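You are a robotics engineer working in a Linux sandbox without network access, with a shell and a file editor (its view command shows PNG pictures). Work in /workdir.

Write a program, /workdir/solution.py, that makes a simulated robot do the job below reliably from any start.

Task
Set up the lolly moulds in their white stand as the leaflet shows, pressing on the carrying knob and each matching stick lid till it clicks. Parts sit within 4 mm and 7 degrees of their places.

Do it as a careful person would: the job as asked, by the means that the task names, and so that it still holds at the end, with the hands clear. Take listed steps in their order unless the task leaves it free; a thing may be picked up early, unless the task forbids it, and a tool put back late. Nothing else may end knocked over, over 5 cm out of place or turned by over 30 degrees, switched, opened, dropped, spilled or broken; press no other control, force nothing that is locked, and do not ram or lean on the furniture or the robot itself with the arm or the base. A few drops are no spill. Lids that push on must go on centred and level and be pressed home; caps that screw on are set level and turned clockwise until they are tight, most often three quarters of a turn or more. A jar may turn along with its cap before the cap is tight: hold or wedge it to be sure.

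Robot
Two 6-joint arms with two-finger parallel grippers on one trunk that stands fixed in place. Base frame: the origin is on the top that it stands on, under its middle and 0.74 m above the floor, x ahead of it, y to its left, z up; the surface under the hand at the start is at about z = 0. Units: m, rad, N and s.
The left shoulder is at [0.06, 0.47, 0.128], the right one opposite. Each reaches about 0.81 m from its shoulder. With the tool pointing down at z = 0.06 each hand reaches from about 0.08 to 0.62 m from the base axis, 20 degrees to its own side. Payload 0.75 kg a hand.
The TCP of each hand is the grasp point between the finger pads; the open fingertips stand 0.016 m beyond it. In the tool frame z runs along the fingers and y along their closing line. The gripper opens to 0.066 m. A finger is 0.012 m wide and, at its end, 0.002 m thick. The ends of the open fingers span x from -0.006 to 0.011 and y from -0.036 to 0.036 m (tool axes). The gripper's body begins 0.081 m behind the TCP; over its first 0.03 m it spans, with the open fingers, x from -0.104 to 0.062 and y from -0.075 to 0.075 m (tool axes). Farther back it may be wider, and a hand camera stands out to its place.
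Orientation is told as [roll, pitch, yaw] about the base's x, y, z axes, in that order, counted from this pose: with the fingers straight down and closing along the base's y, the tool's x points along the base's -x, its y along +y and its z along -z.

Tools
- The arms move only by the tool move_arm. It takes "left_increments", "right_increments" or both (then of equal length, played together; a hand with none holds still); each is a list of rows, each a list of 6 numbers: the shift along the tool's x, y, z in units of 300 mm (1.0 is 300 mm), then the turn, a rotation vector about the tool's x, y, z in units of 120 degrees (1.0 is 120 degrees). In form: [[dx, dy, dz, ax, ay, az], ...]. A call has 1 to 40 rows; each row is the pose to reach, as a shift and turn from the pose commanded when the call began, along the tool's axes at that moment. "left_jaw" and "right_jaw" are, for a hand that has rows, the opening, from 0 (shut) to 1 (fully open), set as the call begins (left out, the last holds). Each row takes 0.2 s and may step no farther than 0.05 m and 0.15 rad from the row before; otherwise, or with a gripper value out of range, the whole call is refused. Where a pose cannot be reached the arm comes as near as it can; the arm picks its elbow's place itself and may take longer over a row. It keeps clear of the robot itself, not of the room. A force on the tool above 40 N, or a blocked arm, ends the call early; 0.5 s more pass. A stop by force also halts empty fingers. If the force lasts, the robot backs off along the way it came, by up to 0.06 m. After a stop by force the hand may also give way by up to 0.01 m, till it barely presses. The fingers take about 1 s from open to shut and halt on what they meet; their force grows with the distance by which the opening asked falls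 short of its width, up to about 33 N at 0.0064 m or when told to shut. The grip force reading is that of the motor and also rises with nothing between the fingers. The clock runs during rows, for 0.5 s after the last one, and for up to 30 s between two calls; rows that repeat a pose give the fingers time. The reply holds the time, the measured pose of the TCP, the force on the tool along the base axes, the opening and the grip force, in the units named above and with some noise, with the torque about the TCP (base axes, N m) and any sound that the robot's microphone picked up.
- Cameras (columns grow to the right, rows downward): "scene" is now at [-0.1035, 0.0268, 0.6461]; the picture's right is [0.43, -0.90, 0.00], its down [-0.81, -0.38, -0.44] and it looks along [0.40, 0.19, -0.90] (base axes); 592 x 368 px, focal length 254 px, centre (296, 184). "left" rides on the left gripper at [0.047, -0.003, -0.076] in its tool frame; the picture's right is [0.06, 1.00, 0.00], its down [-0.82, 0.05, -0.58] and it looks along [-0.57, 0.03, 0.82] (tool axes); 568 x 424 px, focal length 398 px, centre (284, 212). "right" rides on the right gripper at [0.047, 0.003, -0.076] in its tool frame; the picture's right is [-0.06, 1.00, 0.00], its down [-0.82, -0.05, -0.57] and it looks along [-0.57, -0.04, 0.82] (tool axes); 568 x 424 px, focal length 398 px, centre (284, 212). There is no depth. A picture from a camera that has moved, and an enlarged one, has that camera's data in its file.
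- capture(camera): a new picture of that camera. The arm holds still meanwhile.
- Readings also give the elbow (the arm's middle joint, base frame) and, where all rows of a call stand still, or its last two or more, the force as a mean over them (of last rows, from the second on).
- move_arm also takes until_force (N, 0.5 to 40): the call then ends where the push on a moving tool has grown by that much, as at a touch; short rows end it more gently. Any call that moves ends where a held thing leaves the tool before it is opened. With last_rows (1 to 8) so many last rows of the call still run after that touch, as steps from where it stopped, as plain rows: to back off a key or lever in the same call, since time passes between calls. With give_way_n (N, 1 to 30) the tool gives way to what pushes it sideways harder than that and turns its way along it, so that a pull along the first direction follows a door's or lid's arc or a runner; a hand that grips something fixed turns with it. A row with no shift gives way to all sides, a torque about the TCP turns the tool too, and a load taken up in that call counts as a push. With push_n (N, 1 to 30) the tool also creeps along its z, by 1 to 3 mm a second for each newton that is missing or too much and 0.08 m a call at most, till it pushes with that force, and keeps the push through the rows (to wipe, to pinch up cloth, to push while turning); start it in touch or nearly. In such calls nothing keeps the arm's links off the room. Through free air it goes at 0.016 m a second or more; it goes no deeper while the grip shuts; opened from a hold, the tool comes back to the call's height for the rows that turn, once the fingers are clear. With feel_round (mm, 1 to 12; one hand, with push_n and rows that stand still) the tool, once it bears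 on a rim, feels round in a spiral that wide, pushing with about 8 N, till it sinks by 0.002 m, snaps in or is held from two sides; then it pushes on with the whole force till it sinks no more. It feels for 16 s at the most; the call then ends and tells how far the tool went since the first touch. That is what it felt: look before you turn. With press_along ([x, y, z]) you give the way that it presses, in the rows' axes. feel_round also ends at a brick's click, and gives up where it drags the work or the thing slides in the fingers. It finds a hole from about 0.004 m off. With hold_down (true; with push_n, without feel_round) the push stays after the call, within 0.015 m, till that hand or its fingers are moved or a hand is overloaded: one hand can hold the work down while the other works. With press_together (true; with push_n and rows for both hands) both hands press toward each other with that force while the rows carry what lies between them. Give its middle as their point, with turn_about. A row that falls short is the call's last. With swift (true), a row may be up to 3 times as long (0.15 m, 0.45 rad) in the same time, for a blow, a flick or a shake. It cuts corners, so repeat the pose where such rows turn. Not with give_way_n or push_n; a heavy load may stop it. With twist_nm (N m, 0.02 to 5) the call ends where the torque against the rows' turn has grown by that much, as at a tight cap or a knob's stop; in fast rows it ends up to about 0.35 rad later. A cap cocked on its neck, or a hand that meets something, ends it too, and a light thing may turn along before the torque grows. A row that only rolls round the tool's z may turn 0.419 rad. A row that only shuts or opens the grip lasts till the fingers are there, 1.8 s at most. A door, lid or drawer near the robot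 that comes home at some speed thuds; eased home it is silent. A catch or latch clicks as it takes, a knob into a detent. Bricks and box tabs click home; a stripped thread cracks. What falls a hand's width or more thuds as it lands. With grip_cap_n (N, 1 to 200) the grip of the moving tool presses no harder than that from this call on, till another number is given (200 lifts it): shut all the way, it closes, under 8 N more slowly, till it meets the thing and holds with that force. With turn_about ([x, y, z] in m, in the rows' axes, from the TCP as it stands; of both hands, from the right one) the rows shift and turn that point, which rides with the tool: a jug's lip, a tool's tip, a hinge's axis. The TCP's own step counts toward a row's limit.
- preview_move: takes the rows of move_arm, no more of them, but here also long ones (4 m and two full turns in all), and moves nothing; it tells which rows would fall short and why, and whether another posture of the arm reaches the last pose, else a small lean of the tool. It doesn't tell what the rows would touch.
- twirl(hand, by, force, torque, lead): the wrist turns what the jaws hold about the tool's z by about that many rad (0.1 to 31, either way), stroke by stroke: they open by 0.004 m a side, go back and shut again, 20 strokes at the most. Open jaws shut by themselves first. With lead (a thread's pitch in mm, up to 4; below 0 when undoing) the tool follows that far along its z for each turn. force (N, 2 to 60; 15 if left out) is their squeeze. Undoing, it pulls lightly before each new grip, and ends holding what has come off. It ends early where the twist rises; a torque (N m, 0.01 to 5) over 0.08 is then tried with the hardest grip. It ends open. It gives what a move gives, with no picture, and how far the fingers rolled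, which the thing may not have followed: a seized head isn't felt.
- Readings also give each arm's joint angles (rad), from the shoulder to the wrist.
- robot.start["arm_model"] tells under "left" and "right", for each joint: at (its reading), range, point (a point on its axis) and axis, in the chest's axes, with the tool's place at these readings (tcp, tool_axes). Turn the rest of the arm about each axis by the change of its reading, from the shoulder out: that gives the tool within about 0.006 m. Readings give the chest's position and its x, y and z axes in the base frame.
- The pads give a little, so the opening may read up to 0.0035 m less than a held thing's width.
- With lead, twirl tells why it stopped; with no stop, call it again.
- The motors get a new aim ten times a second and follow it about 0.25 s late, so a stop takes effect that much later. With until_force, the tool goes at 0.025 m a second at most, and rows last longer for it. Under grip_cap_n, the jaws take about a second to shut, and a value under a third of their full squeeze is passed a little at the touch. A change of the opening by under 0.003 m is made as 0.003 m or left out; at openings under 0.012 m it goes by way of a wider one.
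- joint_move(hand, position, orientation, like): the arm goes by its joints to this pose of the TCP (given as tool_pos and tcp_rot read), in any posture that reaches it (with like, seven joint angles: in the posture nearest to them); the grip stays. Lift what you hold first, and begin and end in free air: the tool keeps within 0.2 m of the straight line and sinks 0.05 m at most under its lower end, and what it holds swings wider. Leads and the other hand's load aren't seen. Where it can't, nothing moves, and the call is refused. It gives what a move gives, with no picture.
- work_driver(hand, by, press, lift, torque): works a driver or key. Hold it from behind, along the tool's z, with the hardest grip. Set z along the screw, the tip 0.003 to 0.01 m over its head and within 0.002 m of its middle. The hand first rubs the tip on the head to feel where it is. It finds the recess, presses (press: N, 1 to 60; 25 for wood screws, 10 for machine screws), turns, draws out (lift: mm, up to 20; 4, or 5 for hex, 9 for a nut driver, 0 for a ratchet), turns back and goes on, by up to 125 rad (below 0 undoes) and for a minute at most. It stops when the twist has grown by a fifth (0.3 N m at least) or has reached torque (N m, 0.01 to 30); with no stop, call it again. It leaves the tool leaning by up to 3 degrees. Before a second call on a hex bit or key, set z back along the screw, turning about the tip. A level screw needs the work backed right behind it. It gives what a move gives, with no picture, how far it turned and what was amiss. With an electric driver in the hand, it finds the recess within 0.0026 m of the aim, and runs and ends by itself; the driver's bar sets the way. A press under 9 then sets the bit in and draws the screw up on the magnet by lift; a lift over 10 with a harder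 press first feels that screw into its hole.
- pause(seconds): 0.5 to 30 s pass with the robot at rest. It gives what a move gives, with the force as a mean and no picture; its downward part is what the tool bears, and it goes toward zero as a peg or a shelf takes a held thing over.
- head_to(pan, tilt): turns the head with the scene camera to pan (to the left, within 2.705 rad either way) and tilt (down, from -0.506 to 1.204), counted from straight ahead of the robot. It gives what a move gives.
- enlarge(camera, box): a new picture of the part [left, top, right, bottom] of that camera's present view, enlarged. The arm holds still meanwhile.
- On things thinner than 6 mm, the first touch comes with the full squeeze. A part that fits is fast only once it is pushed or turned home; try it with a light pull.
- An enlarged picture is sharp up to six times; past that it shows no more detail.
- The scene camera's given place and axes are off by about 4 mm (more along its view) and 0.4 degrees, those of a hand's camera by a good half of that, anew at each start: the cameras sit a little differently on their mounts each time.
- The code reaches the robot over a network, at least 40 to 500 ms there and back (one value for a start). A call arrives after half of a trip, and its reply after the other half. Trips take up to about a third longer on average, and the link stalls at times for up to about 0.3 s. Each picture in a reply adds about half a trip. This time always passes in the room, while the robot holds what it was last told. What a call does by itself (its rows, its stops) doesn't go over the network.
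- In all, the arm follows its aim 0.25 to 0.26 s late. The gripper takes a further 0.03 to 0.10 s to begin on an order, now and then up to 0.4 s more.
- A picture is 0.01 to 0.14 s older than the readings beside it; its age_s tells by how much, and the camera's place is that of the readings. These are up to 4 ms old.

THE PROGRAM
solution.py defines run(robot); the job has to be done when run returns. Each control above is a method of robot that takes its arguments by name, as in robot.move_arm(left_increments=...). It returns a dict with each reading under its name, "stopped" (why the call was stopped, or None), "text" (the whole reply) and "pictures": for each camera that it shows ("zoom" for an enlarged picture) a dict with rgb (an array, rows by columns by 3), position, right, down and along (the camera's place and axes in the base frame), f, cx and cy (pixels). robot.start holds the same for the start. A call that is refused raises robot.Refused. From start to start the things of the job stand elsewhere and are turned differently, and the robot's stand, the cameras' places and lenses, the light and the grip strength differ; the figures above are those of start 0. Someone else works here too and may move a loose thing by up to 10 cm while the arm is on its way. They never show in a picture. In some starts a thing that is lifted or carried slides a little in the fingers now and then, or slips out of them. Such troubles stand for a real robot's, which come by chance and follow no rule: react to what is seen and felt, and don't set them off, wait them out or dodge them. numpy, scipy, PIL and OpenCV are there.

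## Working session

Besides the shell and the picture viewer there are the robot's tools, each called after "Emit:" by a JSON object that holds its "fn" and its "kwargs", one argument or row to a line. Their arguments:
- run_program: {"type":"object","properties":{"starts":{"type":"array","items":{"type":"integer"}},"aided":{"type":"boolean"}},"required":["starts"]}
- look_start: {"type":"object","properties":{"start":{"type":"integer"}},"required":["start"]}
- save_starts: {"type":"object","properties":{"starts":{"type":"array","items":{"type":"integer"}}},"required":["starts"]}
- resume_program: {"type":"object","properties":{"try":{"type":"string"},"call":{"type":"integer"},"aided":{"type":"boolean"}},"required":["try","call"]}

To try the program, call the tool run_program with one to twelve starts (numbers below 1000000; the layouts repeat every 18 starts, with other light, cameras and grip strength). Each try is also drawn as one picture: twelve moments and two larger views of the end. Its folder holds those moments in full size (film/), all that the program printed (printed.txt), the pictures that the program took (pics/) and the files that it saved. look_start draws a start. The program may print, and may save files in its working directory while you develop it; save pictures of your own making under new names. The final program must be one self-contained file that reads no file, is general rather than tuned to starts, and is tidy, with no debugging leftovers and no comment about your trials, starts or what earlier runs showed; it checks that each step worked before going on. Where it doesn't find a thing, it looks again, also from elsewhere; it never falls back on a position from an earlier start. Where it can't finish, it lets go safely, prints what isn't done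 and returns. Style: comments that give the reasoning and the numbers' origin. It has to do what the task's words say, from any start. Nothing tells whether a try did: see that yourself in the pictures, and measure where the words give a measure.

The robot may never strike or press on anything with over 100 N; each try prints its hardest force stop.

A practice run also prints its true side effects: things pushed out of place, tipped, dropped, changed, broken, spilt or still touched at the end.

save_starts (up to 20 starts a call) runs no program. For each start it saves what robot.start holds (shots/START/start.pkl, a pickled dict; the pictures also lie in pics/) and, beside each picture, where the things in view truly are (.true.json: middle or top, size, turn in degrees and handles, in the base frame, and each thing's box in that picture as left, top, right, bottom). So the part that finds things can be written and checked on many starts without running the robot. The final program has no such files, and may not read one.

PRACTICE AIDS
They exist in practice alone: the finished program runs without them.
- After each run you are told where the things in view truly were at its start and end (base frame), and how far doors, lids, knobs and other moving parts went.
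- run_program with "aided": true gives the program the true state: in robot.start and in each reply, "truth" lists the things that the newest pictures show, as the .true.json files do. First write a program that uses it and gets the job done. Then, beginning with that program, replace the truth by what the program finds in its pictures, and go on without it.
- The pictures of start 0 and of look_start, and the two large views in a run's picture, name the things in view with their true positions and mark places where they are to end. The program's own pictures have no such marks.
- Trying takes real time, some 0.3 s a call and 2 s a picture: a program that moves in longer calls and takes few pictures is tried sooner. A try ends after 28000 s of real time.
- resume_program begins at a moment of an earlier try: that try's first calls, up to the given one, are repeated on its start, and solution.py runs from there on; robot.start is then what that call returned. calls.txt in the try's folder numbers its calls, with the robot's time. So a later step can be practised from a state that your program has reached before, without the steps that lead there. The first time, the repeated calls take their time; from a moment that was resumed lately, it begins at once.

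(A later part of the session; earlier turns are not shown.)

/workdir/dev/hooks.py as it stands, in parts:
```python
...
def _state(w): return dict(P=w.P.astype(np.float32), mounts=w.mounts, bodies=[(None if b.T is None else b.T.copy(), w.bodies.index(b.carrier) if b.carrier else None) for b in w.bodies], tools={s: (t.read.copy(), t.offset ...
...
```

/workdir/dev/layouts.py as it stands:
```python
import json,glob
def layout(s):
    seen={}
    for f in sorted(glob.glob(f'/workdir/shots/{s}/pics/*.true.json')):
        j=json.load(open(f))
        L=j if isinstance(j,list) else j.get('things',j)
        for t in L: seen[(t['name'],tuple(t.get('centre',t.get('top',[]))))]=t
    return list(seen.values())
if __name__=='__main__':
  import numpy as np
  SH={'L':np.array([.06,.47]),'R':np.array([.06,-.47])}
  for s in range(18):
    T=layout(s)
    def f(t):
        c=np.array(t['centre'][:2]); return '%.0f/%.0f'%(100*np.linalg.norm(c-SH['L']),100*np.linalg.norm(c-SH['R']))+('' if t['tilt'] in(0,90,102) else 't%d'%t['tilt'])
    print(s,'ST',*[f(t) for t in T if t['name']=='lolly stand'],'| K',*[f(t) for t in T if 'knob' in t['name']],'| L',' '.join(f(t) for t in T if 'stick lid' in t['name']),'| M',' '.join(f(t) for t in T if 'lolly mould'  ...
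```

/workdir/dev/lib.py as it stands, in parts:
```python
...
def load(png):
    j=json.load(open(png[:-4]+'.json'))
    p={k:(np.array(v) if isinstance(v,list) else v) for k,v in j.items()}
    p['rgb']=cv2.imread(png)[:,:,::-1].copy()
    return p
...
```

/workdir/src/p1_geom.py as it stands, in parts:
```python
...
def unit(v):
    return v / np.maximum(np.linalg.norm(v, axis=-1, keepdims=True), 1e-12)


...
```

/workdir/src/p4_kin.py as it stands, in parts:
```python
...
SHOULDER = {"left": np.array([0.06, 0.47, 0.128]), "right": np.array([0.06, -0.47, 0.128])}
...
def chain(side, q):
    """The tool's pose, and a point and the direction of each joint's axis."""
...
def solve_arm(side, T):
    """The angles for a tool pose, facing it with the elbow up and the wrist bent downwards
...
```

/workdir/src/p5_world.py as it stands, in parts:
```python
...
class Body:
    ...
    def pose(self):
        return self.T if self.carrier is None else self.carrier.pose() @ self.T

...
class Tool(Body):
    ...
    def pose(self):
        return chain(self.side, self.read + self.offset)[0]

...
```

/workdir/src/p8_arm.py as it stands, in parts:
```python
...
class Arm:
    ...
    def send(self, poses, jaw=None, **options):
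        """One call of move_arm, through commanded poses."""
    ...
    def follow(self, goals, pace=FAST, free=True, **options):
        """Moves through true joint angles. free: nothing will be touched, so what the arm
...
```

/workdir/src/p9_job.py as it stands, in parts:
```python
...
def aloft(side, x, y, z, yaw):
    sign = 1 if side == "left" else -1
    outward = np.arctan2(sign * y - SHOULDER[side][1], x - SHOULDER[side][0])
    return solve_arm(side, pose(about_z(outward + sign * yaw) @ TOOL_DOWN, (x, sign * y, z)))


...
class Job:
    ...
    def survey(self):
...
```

```bash
cd /workdir; cat dev/rep.py dev/lib.py dev/plantest.py dev/ed.py dev/build.sh dev/sheet.py; ls runs shots; nproc; df -h . | tail -1
```

```text
import sys; sys.path[:0]=['dev']
from lib import *
_start=pickle.load(open('/workdir/shots/0/start.pkl','rb'))
def state(f):
    D=pickle.load(open(f,'rb')); W=World(_start); S=D['world']; W.P=S['P'].astype(float); W.mounts=S['mounts']
    for b,(T,c) in zip(W.bodies,S['bodies']): b.T=T; b.carrier=None if c is None else W.bodies[c]
    for s,(r,o) in S['tools'].items(): W.tools[s].read=r; W.tools[s].offset=o
    pic=dict(D['pic']); pic['rgb']=cv2.imdecode(pic['rgb'],1); v=View(pic,D['name'],D['tone']); v.live=True; v.read=D['read']; v.gap=D['gap']
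    W.enter(v)
    return W,v,(W.things[D['part']] if D['part'] is not None else None)
def crop(W,v,part,things,k=3,r=70,at=None):
    im=canvas(v,k)
    for t in things:
        if t.T is not None: draw(v,t.shape,t.pose(),im,(0,255,0) if t is part else (255,0,0))
    u=(v.project(part.pose()[:3,3] if at is None else at)*k).astype(int); r*=k
    im=cv2.copyMakeBorder(im,r,r,r,r,0); u=np.clip(u,0,v.size*k)
    return im[u[1]:u[1]+2*r,u[0]:u[0]+2*r]
if __name__=='__main__':
    ims=[]
    for f in sys.argv[2:]:
        W,v,part=state(f'runs/{sys.argv[1]}/s{int(f):03d}.pkl'); W.observe(v,W.known()); ims.append(crop(W,v,part,[part,W.stand],r=55))
    save(ims,4)
import sys,glob,os,json,pickle
_here=os.path.dirname(os.path.abspath(__file__))
for _f in sorted(glob.glob(_here+'/../src/p*.py')): exec(compile(open(_f).read(),_f,'exec'))
def load(png):
    j=json.load(open(png[:-4]+'.json'))
    p={k:(np.array(v) if isinstance(v,list) else v) for k,v in j.items()}
    p['rgb']=cv2.imread(png)[:,:,::-1].copy()
    return p
def truth_pose(t,mid):
    T=turn(Z,t['yaw']*DEG)@turn(Y,t['tilt']*DEG)
    T[:3,3]=np.array(t['centre'])-T[:3,:3]@mid
    return T
def canvas(v,k=1):
    im=v.rgb.clip(0,255).astype(np.uint8)
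    return cv2.resize(im,None,fx=k,fy=k,interpolation=cv2.INTER_CUBIC) if k!=1 else im.copy()
def draw(v,shape,T,im,col=(255,0,0)):
    k=im.shape[1]/v.size[0]
    P,_,_,s=shape.outline(carry(inv(T),v.eye))
    W=carry(T,P); ok=v.depth(W)>0.01
    for (u,w),q in zip(v.project(W[ok])*k,s[ok]):
        if 1<=u<im.shape[1] and 0<=w<im.shape[0]: im[int(w),int(u)]=col if q else (0,0,255); im[int(w),int(u)-1]=col if q else (0,0,255)
    return im
def save(ims,cols=1,name='tmp/a.png'):
    h=max(i.shape[0] for i in ims); w=max(i.shape[1] for i in ims); rows=(len(ims)+cols-1)//cols
    W=np.zeros((h*rows,w*cols,3),np.uint8)
    for k,i in enumerate(ims): W[(k//cols)*h:(k//cols)*h+i.shape[0],(k%cols)*w:(k%cols)*w+i.shape[1]]=i
    cv2.imwrite(name,W[:,:,::-1])
np.set_printoptions(precision=2,suppress=True,linewidth=170)
import sys; sys.path[:0]=['dev']
from det import *
def desc(st):
    g=st.grip; G=g.G; p=carry(G,[0.002,0,0.006])*1000
    return f"{st.action[0:2]}{st.side[0].upper()}(z{p[2]:.0f} w{g.width*1000:.0f} a{angle_between(G[:3,2],-Z)/DEG:.0f} c{st.cost:.1f}"+(f" out{len(st.out)}" if st.action=='pick' and len(st.out)>1 else '')+(f" s{st.short*1000:.0f}" if st.action=='put' and st.short else '')+')'
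if __name__=='__main__':
  for s in map(int,sys.argv[1:]):
    W,v,hs=getviews(f'runs/007_start{s}',s)
    for t,T in zip(W.things,pickle.load(open(f'tmp/found{s}.pkl','rb'))):
        if T is not None: W.put(t,T)
    W.calibrate([v]+hs)
    for h in hs: W.search(h,[v]+hs)
    W.enter(v); W.relief.leaflets=find_leaflets(v,W.known())
    for h in [v]+hs: W.enter(h); W.relief.carve(h,W.known())
    S=W.stand.pose(); far=1 if (S[:3,1]@(S[:3,3]-SHOULDER['left']))>0 else -1
    print('START',s)
    for group in seats(far):
        group.sort(key=lambda g:-np.linalg.norm((S@g[2])[:3,3]-SHOULDER['left']))
        for kind,col,T in group:
            best=None; t0=time.time()
            for part in [t for t in W.known() if t.kind is kind and t.colour==col and t.carrier is None]:
                p=plan(W,part,S@T)
                if p and (best is None or sum(x.cost for x in p)<best[0]): best=(sum(x.cost for x in p),part,p)
            if best is None: print('  NONE',kind.name,col,'%.1fs'%(time.time()-t0)); continue
            if best[0]>(2 if kind is mould_kind else 6.5) or time.time()-t0>4: print('  ',best[1],'%.1fs'%(time.time()-t0),*map(desc,best[2]))
            W.put(best[1],S@T,W.stand)
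def sub(p,a,b):
    s=open(p).read(); assert s.count(a)>=1,(p,a); open(p,'w').write(s.replace(a,b))
def cut(p,a,b,new):
    s=open(p).read(); i=s.index(a); j=s.index(b,i) if b else len(s); open(p,'w').write(s[:i]+new+s[j:])
P1,P2,P3,P4,P5,P6,P7,P8,P9=['/workdir/src/'+n for n in ('p1_geom.py','p2_shapes.py','p3_view.py','p4_kin.py','p5_world.py','p6_space.py','p7_plan.py','p8_arm.py','p9_job.py')]
H='/workdir/dev/hooks.py'
#!/bin/bash
cd /workdir; if [ "$1" = final ]; then cat src/p*.py > solution.py; else cat src/p*.py dev/hooks.py $@ > solution.py; fi; python3 -c "import ast;ast.parse(open('solution.py').read())"
import sys
from PIL import Image, ImageDraw
def sheet(files,cols,out='tmp/a.png',scale=1.0,crop=None):
    ims=[Image.open(f).convert('RGB') for f in files]
    if crop: ims=[i.crop(crop) for i in ims]
    ims=[i.resize((int(i.width*scale),int(i.height*scale)),Image.LANCZOS) for i in ims]
    w=max(i.width for i in ims);h=max(i.height for i in ims)
    W=Image.new('RGB',(w*cols,h*((len(ims)+cols-1)//cols)))
    for k,(i,f) in enumerate(zip(ims,files)):
        ImageDraw.Draw(i).text((3,3),f.split('/')[-1][:-4],fill='yellow')
        W.paste(i,((k%cols)*w,(k//cols)*h))
    W.save(out)
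if __name__=='__main__':
    sheet(sys.argv[3:],int(sys.argv[1]),scale=float(sys.argv[2]))
runs:
002_start6
003_start15
004_start7
005_start15
006_start1
006_start12
007_start0
007_start1
007_start2
007_start3
007_start4
007_start5
007_start6
007_start7
007_start8
008_start1
008_start3
009_start1
010_start1
011_start1
012_start1
012_start2
012_start3
012_start5

shots:
0
1
10
11
12
13
14
15
16
17
2
3
4
5
6
7
8
9
2
/dev/vda        252G  1.9G   80G   3% /
```

View /workdir/start0/pics/000_scene.png

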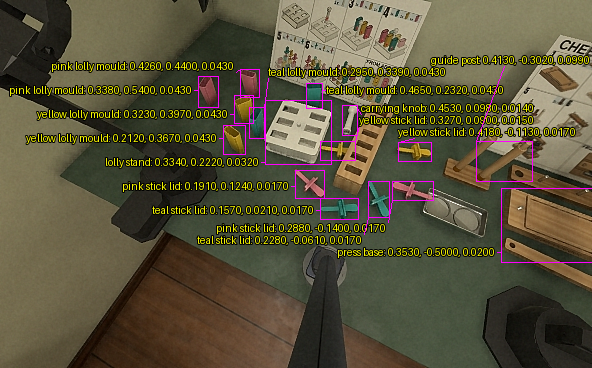

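```bash
cd /workdir; cat dev/det.py dev/fric.py; ls runs/012_start5 | head -30; ls runs/012_start5/film; grep -v '  mv' runs/012_start5/log.txt | cut -c1-190 | head -70
```

```text
import sys,time; sys.path[:0]=['dev']
from lib import *
from layouts import layout
def mosaic(tiles):
    p=dict(tiles[0]); a,b,c,d=[t['rgb'] for t in tiles]; p['rgb']=np.hstack([np.vstack([a,b]),np.vstack([c,d])]); return p
def getviews(d,s):
    st=pickle.load(open(f'shots/{s%18}/start.pkl','rb'))
    W=World(st)
    v=View(mosaic([load(f) for f in sorted(glob.glob(d+'/pics/*_zoom.png'))[:4]])); v.name='scene'; v.live=False
    W.cameras['scene'].T=v.T
    hs=[]
    for f in sorted(glob.glob(d+'/pics/*.png')):
        for side in SHOULDER:
            if f.endswith(side+'.png') and '000_' not in f:
                h=View(load(f),side); h.live=False; h.gap=0.066; h.read=solve_arm(side,h.T@inv(W.mounts[side])); hs.append(h)
    return W,v,hs
def report(W,s):
    L=layout(s%18); out=[]
    for t in W.things:
        if t.T is None: out.append(f'{t}:MISSING'); continue
        if t.kind.name=='holder':
            out.append('H(%.0f,%.0f)'%tuple(t.middle()[:2]*1000)); continue
        nm={'stand':'lolly stand','knob':'carrying knob','mould':t.colour+' lolly mould','lid':t.colour+' stick lid'}[t.kind.name]
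        e=min((t.middle()-np.array(x['centre']) for x in L if x['name']==nm),key=np.linalg.norm)*1000
        x=min((x for x in L if x['name']==nm),key=lambda x:np.linalg.norm(t.middle()-x['centre']))
        U=truth_pose(x,t.shape.middle); a=angle_between(U[:3,2],t.pose()[:3,2])/DEG if t.kind.name!='knob' else 0
        b=angle_between(U[:3,1],t.pose()[:3,1])/DEG if t.kind.name!='knob' else 0; b=min(b,180-b)
        out.append('%.1f'%np.linalg.norm(e[:2] if t is W.stand else e)+(f'({t} {a:.0f},{b:.0f})' if max(a,b)>4 or np.linalg.norm(e)>15 else ''))
    return ' '.join(out)
if __name__=='__main__':
  for s in map(int,sys.argv[1:]):
    W,v,hs=getviews(f'runs/007_start{s}',s)
    t0=time.time(); W.search(v); print(s,'%.1fs'%(time.time()-t0),report(W,s))
    im=canvas(v)
    for t in W.known(): draw(v,t.shape,t.pose(),im)
    save([im])
import sys; sys.path[:0]=['dev']
from lib import *
np.set_printoptions(precision=1,suppress=True,linewidth=170)
rows=[]
for f in sum([glob.glob(a+'/moves.pkl') for a in sys.argv[1:]],[]):
    M=pickle.load(open(f,'rb')); bad=set()
    for m in M:
        if not m['free']:
            if m['side']=='left' and 'raw' not in m: bad.add('left')
            continue
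        if m['side'] in bad: continue
        m['g']=(f,m['side'],m['epoch']); rows.append(m)
G=sorted({m['g'] for m in rows}); print(len(rows),len(G))
A=[];y=[];Js=[];info=[]
for m in rows:
    c=m.get('raw',m['cmd'])
    if c is None: continue
    T=chain(m['side'],c)[0]; K=np.linalg.solve(jacobian(m['side'],c),lever(T[:3,3]-np.array([.3,0,.2]))); lev=leverage(m['side'],m['read'])
    for j in range(6):
        h=m['heading'][j]
        if abs(m['moved'][j])>0.012 and np.sign(m['moved'][j])==h:
            a=np.zeros(18+6*len(G)); a[j]=lev[j]; a[6+j]=-h; a[12+j]=-h*abs(lev[j])*(j in (1,2)); g=G.index(m['g']); a[18+6*g:24+6*g]=K[j]
            A.append(a); y.append((m['read']-c)[j]*1000); Js.append(j); info.append((g,h,abs(m['moved'][j]),m.get('pace',0)))
A=np.array(A);y=np.array(y);Js=np.array(Js);info=np.array(info)
w=np.ones(len(y))
for it in range(3):
    c=np.linalg.solve(A.T@(A*w[:,None])+1e-4*np.eye(A.shape[1]),A.T@(y*w)); r=y-A@c; w=1/(1+(r/6)**2)
print('SAG',c[:6]);print('DRAG',c[6:12]);print('LOADED',c[12:18])
for j in range(6):
    k=Js==j; print(j,k.sum(),'rms %.1f'%r[k].std(),'extra drag by size',np.array([np.mean((-r*info[:,1])[k&(info[:,2]>a)&(info[:,2]<=b)]) for a,b in ((0,.03),(.03,.1),(.1,.3),(.3,9))]),'by group',np.array([np.mean((-r*info[:,1])[k&(info[:,0]==g)]) for g in range(len(G)) if (k&(info[:,0]==g)).sum()>12])[:14])
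print(c[18:].reshape(-1,6)[:4])
calls.txt
film
film.png
log.txt
moves.pkl
o023_right.jpg
o025_right.jpg
o030_right.jpg
o033_right.jpg
o034_left.jpg
o036_left.jpg
o044_left.jpg
o045_right.jpg
o048_left.jpg
o049_scene.jpg
o051_left.jpg
o052_scene.jpg
o060_left.jpg
o062_left.jpg
o064_left.jpg
o069_left.jpg
o071_left.jpg
o072_scene.jpg
o074_left.jpg
o075_scene.jpg
o081_scene.jpg
o087_left.jpg
o089_left.jpg
o091_left.jpg
o097_left.jpg
00_0s.png
01_18s.png
02_67s.png
03_85s.png
04_105s.png
05_130s.png
06_170s.png
07_213s.png
08_254s.png
09_301s.png
10_380s.png
11_436s.png
[21 72s] survey: missing [] [-0.1  0.4 -0.5  0.6  0.4  2.7] [ 0.4  0.7 -1.8 -0.   1.4 -3.6] walls [np.float64(0.7250000000000003), np.float64(0.7300000000000003)]
[21 77s] white knob piR(z38 w18 a90 c3.5)
[23 89s]    look right 4  white knob: 0.99  [ 0.4  1.  -0.2][0.5 0.2 0.1]
[25 91s]    look right 2  white knob: 0.96  [-0.   0.3  0.2][ 0. -0. -0.]
[28 94s]      jaws r 0 -> 17.5 28.0
[30 97s]    look right 2  white knob: 0.95  [-0.8  1.2 -1.3][0.1 1.4 2. ]
[30 97s] white knob taL(z92 w28 a0 c3.4)
[33 105s]    look right 6 S white knob: 0.90  [-0.1 -0.1  0.2][ 0.1 -0.  -0. ]
[34 107s]    look left 2  white knob: 0.95  [-0.1 -0.1  1.4][ 0.2 -1.1  0. ]
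[36 109s]    look left 2  white knob: 0.99  [ 0.2  0.  -0.1][ 0.  -0.1  0.1]
[41 116s]      jaws l 0 -> 26.5 28.0
[42 117s]      jaws r 0.0415 -> 41.3 0.0
[44 120s]    look left 2  white knob: 0.88  [-1.   0.6 -0.3][-0.4 -0.1 -0.2]
[45 121s]    look right 7 S white knob: 0.94  [-0.3 -0.   0.7][0.  0.2 0. ]
[46 125s] white knob puL(z92 w28 a0 c0.0)
[48 128s]    look left 3 S white knob: 0.88  [ 0.2  0.1 -0.3][-0.1 -0.   0. ]
[49 129s]    look scene 6 S white knob: 0.76  [ 0.  -0.1 -0.1][-0.  0. -0.]
[51 131s]    look left 3 S white knob: 0.79  [ 0.  -0.  -0.1][ 0. -0.  0.]
[52 132s]    look scene 6 S white knob: 0.78  [ 0.1 -0.  -0.4][-0.  -0.2  0. ]
[56 137s]      HEARD snap
[56 137s]      press F [ 0.1  0.  19.2] tool [ 1.6  1.1 -0.6] [0.5 0.3 0.3]
[58 139s]      jaws l 0.042 -> 42.1 0.1
[60 141s]    look left 5 S white knob: 0.68  [-0.9  3.1  0. ][ 2.1 -0.1 -0. ]
[60 143s] teal mould piL(z75 w24 a15 c1.6 out2)
[62 146s]    look left 3 S teal mould: 0.99  [-0.1  0.2 -0. ][-0.   0.   0.3]
[64 148s]    look left 2 S teal mould: 0.96  [-0.1  0.2 -0. ][0.  0.  0.1]
[67 150s]      jaws l 0 -> 22.2 21.7
[69 153s]    look left 3 S teal mould: 0.90  [ 2.1 -0.   1.5][ 0.1  1.  -0.1]
[69 153s] teal mould puL(z74 w24 a14 c0.3)
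[71 157s]    look left 4 S teal mould: 0.83  [ 0.  -1.4 -0. ][ 1.  -0.   0.3]
[72 158s]    look scene 4 S teal mould: 0.92  [-0.2  0.3  0.1][-0.2 -0.3  0.3]
[74 160s]    look left 3 S teal mould: 0.82  [ 0.1  0.4 -0. ][-0.2  0.1 -0.2]
[75 161s]    look scene 4 S teal mould: 0.87  [-0.   0.2  0.1][-0.1  0.   0. ]
[81 167s]    look scene 5 S teal mould: 0.84  [-0.1  0.2  0.4][-0.2  0.2 -0. ]
[82 176s]    reply stopped in row 10 (left hand): it sank and bears again, or is held from two sides; the commanded pose is now the measured one F [-4.   5.4 -1.2] {'the left tool went since
[85 180s]      jaws l 0.038 -> 37.8 0.0
[87 181s]    look left 2 S white stand: 0.66 MOVED [-5.4 -2.1  0. ][ 0.  -0.  -1.1]; teal mould: unseen
[87 184s] yellow mould piL(z75 w24 a0 c1.0 out2)
[89 188s]    look left 3  yellow mould: 0.99  [-0.7 -0.1 -0.1][-0.1  0.   0. ]
[91 190s]    look left 3  yellow mould: 0.98  [-0.4  0.1 -0.1][-0.   0.1  0. ]
[95 192s]      jaws l 0 -> 22.2 21.2
[97 194s]    look left 3  yellow mould: 0.90  [ 0.2 -0.5  1.1][ 0.3  0.1 -0.1]
[97 194s] yellow mould puL(z75 w24 a0 c1.0)
[99 199s]    look left 4 S yellow mould: 0.73  [-0.3 -0.2  0.2][ 0.1 -0.   0. ]
[100 199s]    look scene 6 S yellow mould: 0.75  [ 0.3  0.2 -0.9][-0.1 -0.2 -0.1]
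[103 202s]    look left 4 S yellow mould: 0.81  [-0.2  0.   0.3][-0.  0.  0.]
[104 203s]    look scene 6 S yellow mould: 0.76  [ 0.2  0.1 -0.2][-0.1  0.2 -0.1]
[110 209s]    look scene 5 S yellow mould: 0.77  [-0.1  0.1 -0.2][ 0.  -0.2 -0. ]
[111 225s]    reply None F [ 5.4 -4.7  9. ] {'the left tool went since the first touch': [0.0029, 0.0007, -0.0022]}
[114 230s]      jaws l 0.038 -> 37.8 0.0
[116 231s]    look left 2  yellow mould: unseen
[116 234s] pink mould piL(z75 w48 a0 c1.4 out2)
[118 237s]    look left 6 S pink mould: 0.97  [ 0.2  0.3 -0.1][ 0.1 -0.   0.2]
[120 239s]    look left 4 S pink mould: 0.87  [ 0.4  0.1 -0. ][-0.  -0.2  0.2]
[124 241s]      jaws l 0 -> 46.4 22.0
[126 244s]    look left 5 S pink mould: 0.88  [ 0.9 -0.6  1.4][0.3 0.5 0. ]
[126 244s] pink mould puL(z76 w48 a0 c1.4)
[128 249s]    look left 2  pink mould: 0.78  [-0.9  0.7  0.7][-0.5 -0.3 -0.2]
[129 249s]    look scene 4 S pink mould: 0.81  [ 0.6 -0.3 -1.3][ 0.1  0.1 -0. ]
[134 254s]    look left 2  pink mould: 0.79  [-0.3  0.2  0.4][-0.1 -0.1 -0.1]
[135 254s]    look scene 3 S pink mould: 0.80  [ 0.  -0.  -0.3][-0.  -0.1 -0. ]
[141 261s]      jaws l 0.062 -> 62.4 0.0
[143 262s]    look left 2  pink mould: 0.88  [-0.4  1.9 -0.7][-0.1 -0.2  0.3]
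[143 264s] pink mould piL(z75 w24 a15 c1.6 out2)
[146 272s]    look left 1  pink mould: 0.83  [-1.2  0.   0.1][-0.1 -0.1 -0.5]
[148 273s]    look left 1  pink mould: 0.89  [-0.5 -0.1  0. ][-0.  -0.  -0.2]
[151 276s]      jaws l 0 -> 22.2 21.5
[153 277s]    look left 1  pink mould: 0.90  [-2.4  0.2  0.3][-0.1 -0.4 -0.1]
[153 277s] pink mould puL(z75 w24 a15 c0.6)
[155 282s]    look left 3 S pink mould: 0.94  [-0.1  0.   0.1][-0.   0.1  0.1]
```

```bash
cd /workdir; cat > dev/exp_steps.py <<'EOF'

def _run(robot):
    job = Job(robot); arm = job.arms['left']
    outward = unit((arm.pose()[:3, 3] - SHOULDER['left'])[:2]); x, y = SHOULDER['left'][:2] + 0.3 * outward
    arm.follow([aloft('left', x, abs(y), 0.3, 0), aloft('left', 0.33, 0.25, 0.25, 0.3), aloft('left', 0.33, 0.25, 0.17, 0.3)])
    c0 = solve_arm('left', arm.aim); out = []
    def go(c, rows=1, tag=''):
        arm.send([chain('left', c0 + c)[0]] * rows); out.append((tag, c.copy(), arm.tool.read - c0))
    c = np.zeros(6)
    for step, n in ((1.0, 22), (-1.0, 22), (2.5, 9), (-2.5, 9), (5, 6), (-5, 6)):
        for _ in range(n):
            c = c + step * 1e-3 * np.array([0, 0, 0, 1, 1, 1]); go(c, 1, 'wrist')
    for step, n in ((2.0, 14), (-2.0, 18), (4.0, 9)):
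        for _ in range(n):
            c = c + step * 1e-3 * np.array([1, 1, -1, 0, 0, 0]); go(c, 1, 'big')
    for step, n in ((5.0, 8), (-5.0, 8)):
        for _ in range(n):
            c = c + step * 1e-3 * np.array([0, 1, 0, 0, 0, 0]); go(c, 1, 'sh')
    pickle.dump(out, open('steps.pkl', 'wb'))
EOF
dev/build.sh dev/exp_steps.py
```

```text
(no output)
```

Emit:
{"fn": "run_program", "kwargs": {
  "starts": [1,5]
}}

```text
start 1: the program ran to its end; ended at 162 s after 132 calls; force stops 0; side effects: none; picture: runs/013_start1/film.png
truly, at the start (base frame, m): lolly stand middle [0.233, -0.045, 0.032], turned 91.0 degrees; pink lolly mould middle [0.227, 0.086, 0.043], turned -73.0 degrees; yellow lolly mould middle [0.102, -0.037, 0.043], turned 3.0 degrees; teal lolly mould middle [0.309, 0.101, 0.043], turned 170.0 degrees; teal lolly mould middle [0.021, 0.22, 0.043], turned -143.0 degrees; yellow lolly mould middle [0.394, 0.095, 0.043], turned 100.0 degrees; pink lolly mould middle [0.181, 0.224, 0.043], turned -81.0 degrees; pink stick lid middle [0.377, -0.321, 0.017], turned -113.0 degrees; yellow stick lid middle [0.301, -0.394, 0.017], turned 36.0 degrees; teal stick lid middle [0.134, -0.263, 0.017], turned 10.0 degrees; teal stick lid middle [0.106, -0.111, 0.017], turned -127.0 degrees; yellow stick lid middle [0.22, -0.305, 0.017], turned 23.0 degrees; pink stick lid middle [0.383, -0.125, 0.017], turned 166.0 degrees; carrying knob middle [0.084, -0.188, 0.014], turned 41.0 degrees; drying holder middle [0.289, -0.199, 0.035], turned -87.0 degrees; guide post middle [0.359, -0.463, 0.099], turned -87.0 degrees
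truly, at the end (base frame, m): lolly stand middle [0.233, -0.045, 0.032], turned 91.0 degrees; pink lolly mould middle [0.227, 0.086, 0.043], turned -73.0 degrees; yellow lolly mould middle [0.102, -0.037, 0.043], turned 3.0 degrees; teal lolly mould middle [0.309, 0.101, 0.043], turned 170.0 degrees; teal lolly mould middle [0.021, 0.22, 0.043], turned -143.0 degrees; yellow lolly mould middle [0.394, 0.095, 0.043], turned 100.0 degrees; pink lolly mould middle [0.181, 0.224, 0.043], turned -81.0 degrees; pink stick lid middle [0.377, -0.321, 0.017], turned -113.0 degrees; yellow stick lid middle [0.301, -0.394, 0.017], turned 36.0 degrees; teal stick lid middle [0.134, -0.263, 0.017], turned 10.0 degrees; teal stick lid middle [0.106, -0.111, 0.017], turned -127.0 degrees; yellow stick lid middle [0.22, -0.305, 0.017], turned 23.0 degrees; pink stick lid middle [0.383, -0.125, 0.017], turned 166.0 degrees; carrying knob middle [0.084, -0.188, 0.014], turned 41.0 degrees; drying holder middle [0.289, -0.199, 0.035], turned -87.0 degrees; guide post middle [0.359, -0.463, 0.099], turned -87.0 degrees

start 5: the program ran to its end; ended at 105 s after 132 calls; force stops 0; side effects: none; picture: runs/013_start5/film.png
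truly, at the start (base frame, m): lolly stand middle [0.375, 0.169, 0.032], turned 152.0 degrees; pink lolly mould middle [0.574, 0.428, 0.043], turned -10.0 degrees; yellow lolly mould middle [0.395, 0.43, 0.043], turned 71.0 degrees; teal lolly mould middle [0.398, 0.336, 0.043], turned 28.0 degrees; teal lolly mould middle [0.236, 0.414, 0.043], turned -58.0 degrees; yellow lolly mould middle [0.224, 0.259, 0.043], turned 86.0 degrees; pink lolly mould middle [0.324, 0.346, 0.043], turned 105.0 degrees; pink stick lid middle [0.33, -0.105, 0.017], turned -89.0 degrees; yellow stick lid middle [0.146, 0.038, 0.017], turned 148.0 degrees; teal stick lid middle [0.428, -0.177, 0.017], turned 122.0 degrees; teal stick lid middle [0.48, -0.112, 0.017], turned 39.0 degrees; yellow stick lid middle [0.174, -0.083, 0.017], turned 65.0 degrees; pink stick lid middle [0.312, -0.205, 0.017], turned 83.0 degrees; carrying knob middle [0.259, -0.112, 0.014], turned -28.0 degrees; drying holder middle [0.35, -0.038, 0.035], turned -91.0 degrees; guide post middle [0.413, -0.288, 0.099], turned -90.0 degrees
truly, at the end (base frame, m): lolly stand middle [0.375, 0.169, 0.032], turned 152.0 degrees; pink lolly mould middle [0.574, 0.428, 0.043], turned -10.0 degrees; yellow lolly mould middle [0.395, 0.43, 0.043], turned 71.0 degrees; teal lolly mould middle [0.398, 0.336, 0.043], turned 28.0 degrees; teal lolly mould middle [0.236, 0.414, 0.043], turned -58.0 degrees; yellow lolly mould middle [0.224, 0.259, 0.043], turned 86.0 degrees; pink lolly mould middle [0.324, 0.346, 0.043], turned 105.0 degrees; pink stick lid middle [0.33, -0.105, 0.017], turned -89.0 degrees; yellow stick lid middle [0.146, 0.038, 0.017], turned 148.0 degrees; teal stick lid middle [0.428, -0.177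, 0.017], turned 122.0 degrees; teal stick lid middle [0.48, -0.112, 0.017], turned 39.0 degrees; yellow stick lid middle [0.174, -0.083, 0.017], turned 65.0 degrees; pink stick lid middle [0.312, -0.205, 0.017], turned 83.0 degrees; carrying knob middle [0.259, -0.112, 0.014], turned -28.0 degrees; drying holder middle [0.35, -0.038, 0.035], turned -91.0 degrees; guide post middle [0.413, -0.288, 0.099], turned -90.0 degrees
```

```bash
cd /workdir; cat > tmp/pl.py <<'EOF'
import pickle,numpy as np
try:
    import matplotlib; matplotlib.use('Agg'); import matplotlib.pyplot as plt
except Exception as e: plt=None; print(e)
if plt:
    f,ax=plt.subplots(2,6,figsize=(16,6))
    for i,s in enumerate((1,5)):
        o=pickle.load(open(f'runs/013_start{s}/steps.pkl','rb'))
        c=np.array([x[1] for x in o])*1e3; r=np.array([x[2] for x in o])*1e3
        for j in range(6): ax[i,j].plot(c[:,j],'k',lw=.6); ax[i,j].plot(r[:,j]-r[0,j],'r.-',ms=3,lw=.6); ax[i,j].set_title(j)
    plt.tight_layout(); plt.savefig('tmp/a.png',dpi=85)
else:
    np.set_printoptions(precision=0,suppress=True,linewidth=250)
    for s in (1,5):
        o=pickle.load(open(f'runs/013_start{s}/steps.pkl','rb'))
        c=np.array([x[1] for x in o])*1e3; r=np.array([x[2] for x in o])*1e3; r-=r[0]
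        if s==1: print('cmd',*c[:74,3].round().astype(int)); print('cmd',*c[74:,0].round().astype(int)); print('cmd1',*c[74:,1].round().astype(int))
        for j in (3,4,5): print(s,j,*r[:74,j].round().astype(int),'|',*r[74::6,j].round().astype(int))
        for j in (0,1,2): print(s,j,*r[:74:10,j].round().astype(int),'|',*r[74:,j].round().astype(int))
EOF
python3 tmp/pl.py
```

```text
No module named 'matplotlib'
cmd 1 2 3 4 5 6 7 8 9 10 11 12 13 14 15 16 17 18 19 20 21 22 21 20 19 18 17 16 15 14 13 12 11 10 9 8 7 6 5 4 3 2 1 0 2 5 8 10 12 15 18 20 22 20 18 15 12 10 8 5 2 0 5 10 15 20 25 30 25 20 15 10 5 0
cmd 2 4 6 8 10 12 14 16 18 20 22 24 26 28 26 24 22 20 18 16 14 12 10 8 6 4 2 0 -2 -4 -6 -8 -4 0 4 8 12 16 20 24 28 28 28 28 28 28 28 28 28 28 28 28 28 28 28 28 28
cmd1 2 4 6 8 10 12 14 16 18 20 22 24 26 28 26 24 22 20 18 16 14 12 10 8 6 4 2 0 -2 -4 -6 -8 -4 0 4 8 12 16 20 24 28 33 38 43 48 53 58 63 68 63 58 53 48 43 38 33 28
1 3 0 2 2 0 5 5 5 5 5 9 9 9 9 9 9 9 19 18 18 18 18 18 18 18 18 18 18 18 18 17 17 17 17 17 12 12 12 12 9 9 9 9 4 1 1 1 4 4 13 12 16 19 21 21 20 20 19 19 5 6 4 4 4 7 11 15 19 28 28 22 20 8 7 -2 | -2 0 -1 -3 -3 -1 -3 -1 2 -3
1 4 0 0 0 1 6 6 6 7 7 17 17 17 17 17 17 17 17 19 19 19 19 18 18 20 20 20 21 21 21 13 13 13 13 13 14 14 15 14 8 8 8 8 7 3 3 8 8 8 12 14 15 24 26 26 21 21 18 17 13 11 9 8 8 7 17 18 26 30 26 25 19 16 12 2 | 2 0 5 5 4 2 2 -2 -2 4
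1 5 0 -1 -1 -2 -1 -1 -1 0 0 3 3 3 3 3 3 6 8 9 9 9 13 13 13 14 14 14 14 14 14 11 8 7 7 7 4 4 4 4 1 0 0 -3 -3 -1 -1 -1 3 3 6 5 9 13 11 11 12 12 7 6 6 1 -2 -1 -1 1 7 12 17 24 22 20 11 10 5 2 | 0 -2 0 -1 -2 -3 -2 -2 -1 0
1 0 0 1 0 2 2 2 3 3 | 3 4 4 4 5 10 12 14 14 16 18 21 26 26 26 26 27 27 26 26 24 23 22 18 17 14 11 8 6 2 2 0 -1 -1 5 7 12 14 16 22 27 28 27 28 28 29 29 29 30 29 29 29 30 30 30 29 29
1 1 0 3 3 4 6 5 5 5 | 5 5 5 6 8 8 8 12 13 17 19 23 28 30 29 29 30 30 30 29 28 29 27 27 25 21 15 14 13 13 14 9 8 8 9 9 10 16 23 23 30 33 35 40 43 47 54 59 66 68 68 67 67 61 59 48 47
1 2 0 0 0 0 -1 0 0 1 | 1 2 1 2 0 -1 -2 -4 -4 -7 -10 -15 -19 -22 -22 -23 -23 -23 -23 -21 -17 -18 -17 -15 -12 -9 -4 -3 -1 -1 -2 1 3 3 1 1 -2 -7 -13 -14 -20 -21 -21 -22 -22 -23 -22 -23 -22 -24 -26 -26 -26 -27 -27 -27 -27
5 3 0 1 1 1 3 3 3 3 3 3 3 4 13 12 14 14 14 15 17 17 17 17 17 19 19 19 19 18 18 18 18 18 18 18 7 7 7 7 8 3 2 2 2 2 2 2 4 4 14 15 15 18 18 18 18 16 14 14 11 11 8 1 2 10 13 15 23 25 25 23 20 9 7 6 | 6 2 0 2 -2 2 -2 0 0 2
5 4 0 6 6 6 7 7 7 7 7 8 8 8 10 11 13 13 13 15 16 18 18 18 18 19 19 19 19 17 17 17 15 15 15 15 14 14 14 14 13 7 6 6 6 6 6 6 11 12 11 16 16 23 23 23 23 17 16 16 8 8 2 2 7 7 12 18 21 27 27 22 13 11 5 3 | 3 2 7 6 0 3 0 4 0 2
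5 5 0 -2 -1 -1 -2 -1 -1 0 0 10 10 11 11 11 11 11 11 10 10 14 14 14 14 13 13 13 13 14 14 14 10 10 10 8 8 8 8 6 5 6 7 7 6 6 6 6 5 5 5 9 9 16 16 16 16 14 15 13 8 8 6 3 2 2 5 12 19 24 24 18 14 12 5 3 | -4 -5 -3 -5 -4 -5 1 -3 -4 -9
5 0 0 6 7 7 6 6 7 8 | 8 8 7 8 9 13 15 17 17 21 22 26 27 29 30 30 30 30 30 30 29 25 22 19 18 18 15 10 8 7 8 4 4 5 9 13 15 19 25 26 30 30 32 33 32 32 32 32 32 32 32 32 32 33 32 33 32
5 1 0 7 8 9 11 11 11 10 | 10 10 11 12 16 16 18 23 23 26 30 32 34 35 35 36 36 36 36 36 36 32 33 31 25 25 22 21 20 17 18 16 16 16 16 17 18 19 26 28 35 36 44 45 50 54 64 68 72 73 72 72 69 67 61 59 54
5 2 0 1 1 1 0 0 -1 2 | 2 2 1 2 0 -2 -4 -9 -10 -10 -16 -20 -21 -23 -22 -23 -23 -23 -23 -21 -20 -13 -13 -13 -8 -7 -4 -3 -3 -2 -2 1 1 1 1 -1 -4 -4 -10 -13 -23 -24 -25 -24 -24 -25 -24 -25 -25 -26 -24 -25 -26 -25 -24 -26 -25
```

```bash
cd /workdir; rm -rf runs/013* runs/00[2-6]* runs/008* runs/009* runs/010* runs/011*; cat > dev/exp_survey.py <<'EOF'

def _run(robot):
    job = Job(robot); job.survey(); w = job.world
    pickle.dump(dict(world=_state(w), carved=w.relief.carved, leaflets=w.relief.leaflets, walls=w.relief.walls), open('survey.pkl', 'wb'))
    print([str(t) for t in w.things if t.T is None])
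EOF
dev/build.sh dev/exp_survey.py; cat dev/layouts.py
```

```text
import json,glob
def layout(s):
    seen={}
    for f in sorted(glob.glob(f'/workdir/shots/{s}/pics/*.true.json')):
        j=json.load(open(f))
        L=j if isinstance(j,list) else j.get('things',j)
        for t in L: seen[(t['name'],tuple(t.get('centre',t.get('top',[]))))]=t
    return list(seen.values())
if __name__=='__main__':
  import numpy as np
  SH={'L':np.array([.06,.47]),'R':np.array([.06,-.47])}
  for s in range(18):
    T=layout(s)
    def f(t):
        c=np.array(t['centre'][:2]); return '%.0f/%.0f'%(100*np.linalg.norm(c-SH['L']),100*np.linalg.norm(c-SH['R']))+('' if t['tilt'] in(0,90,102) else 't%d'%t['tilt'])
    print(s,'ST',*[f(t) for t in T if t['name']=='lolly stand'],'| K',*[f(t) for t in T if 'knob' in t['name']],'| L',' '.join(f(t) for t in T if 'stick lid' in t['name']),'| M',' '.join(f(t) for t in T if 'lolly mould' in t['name']))
```

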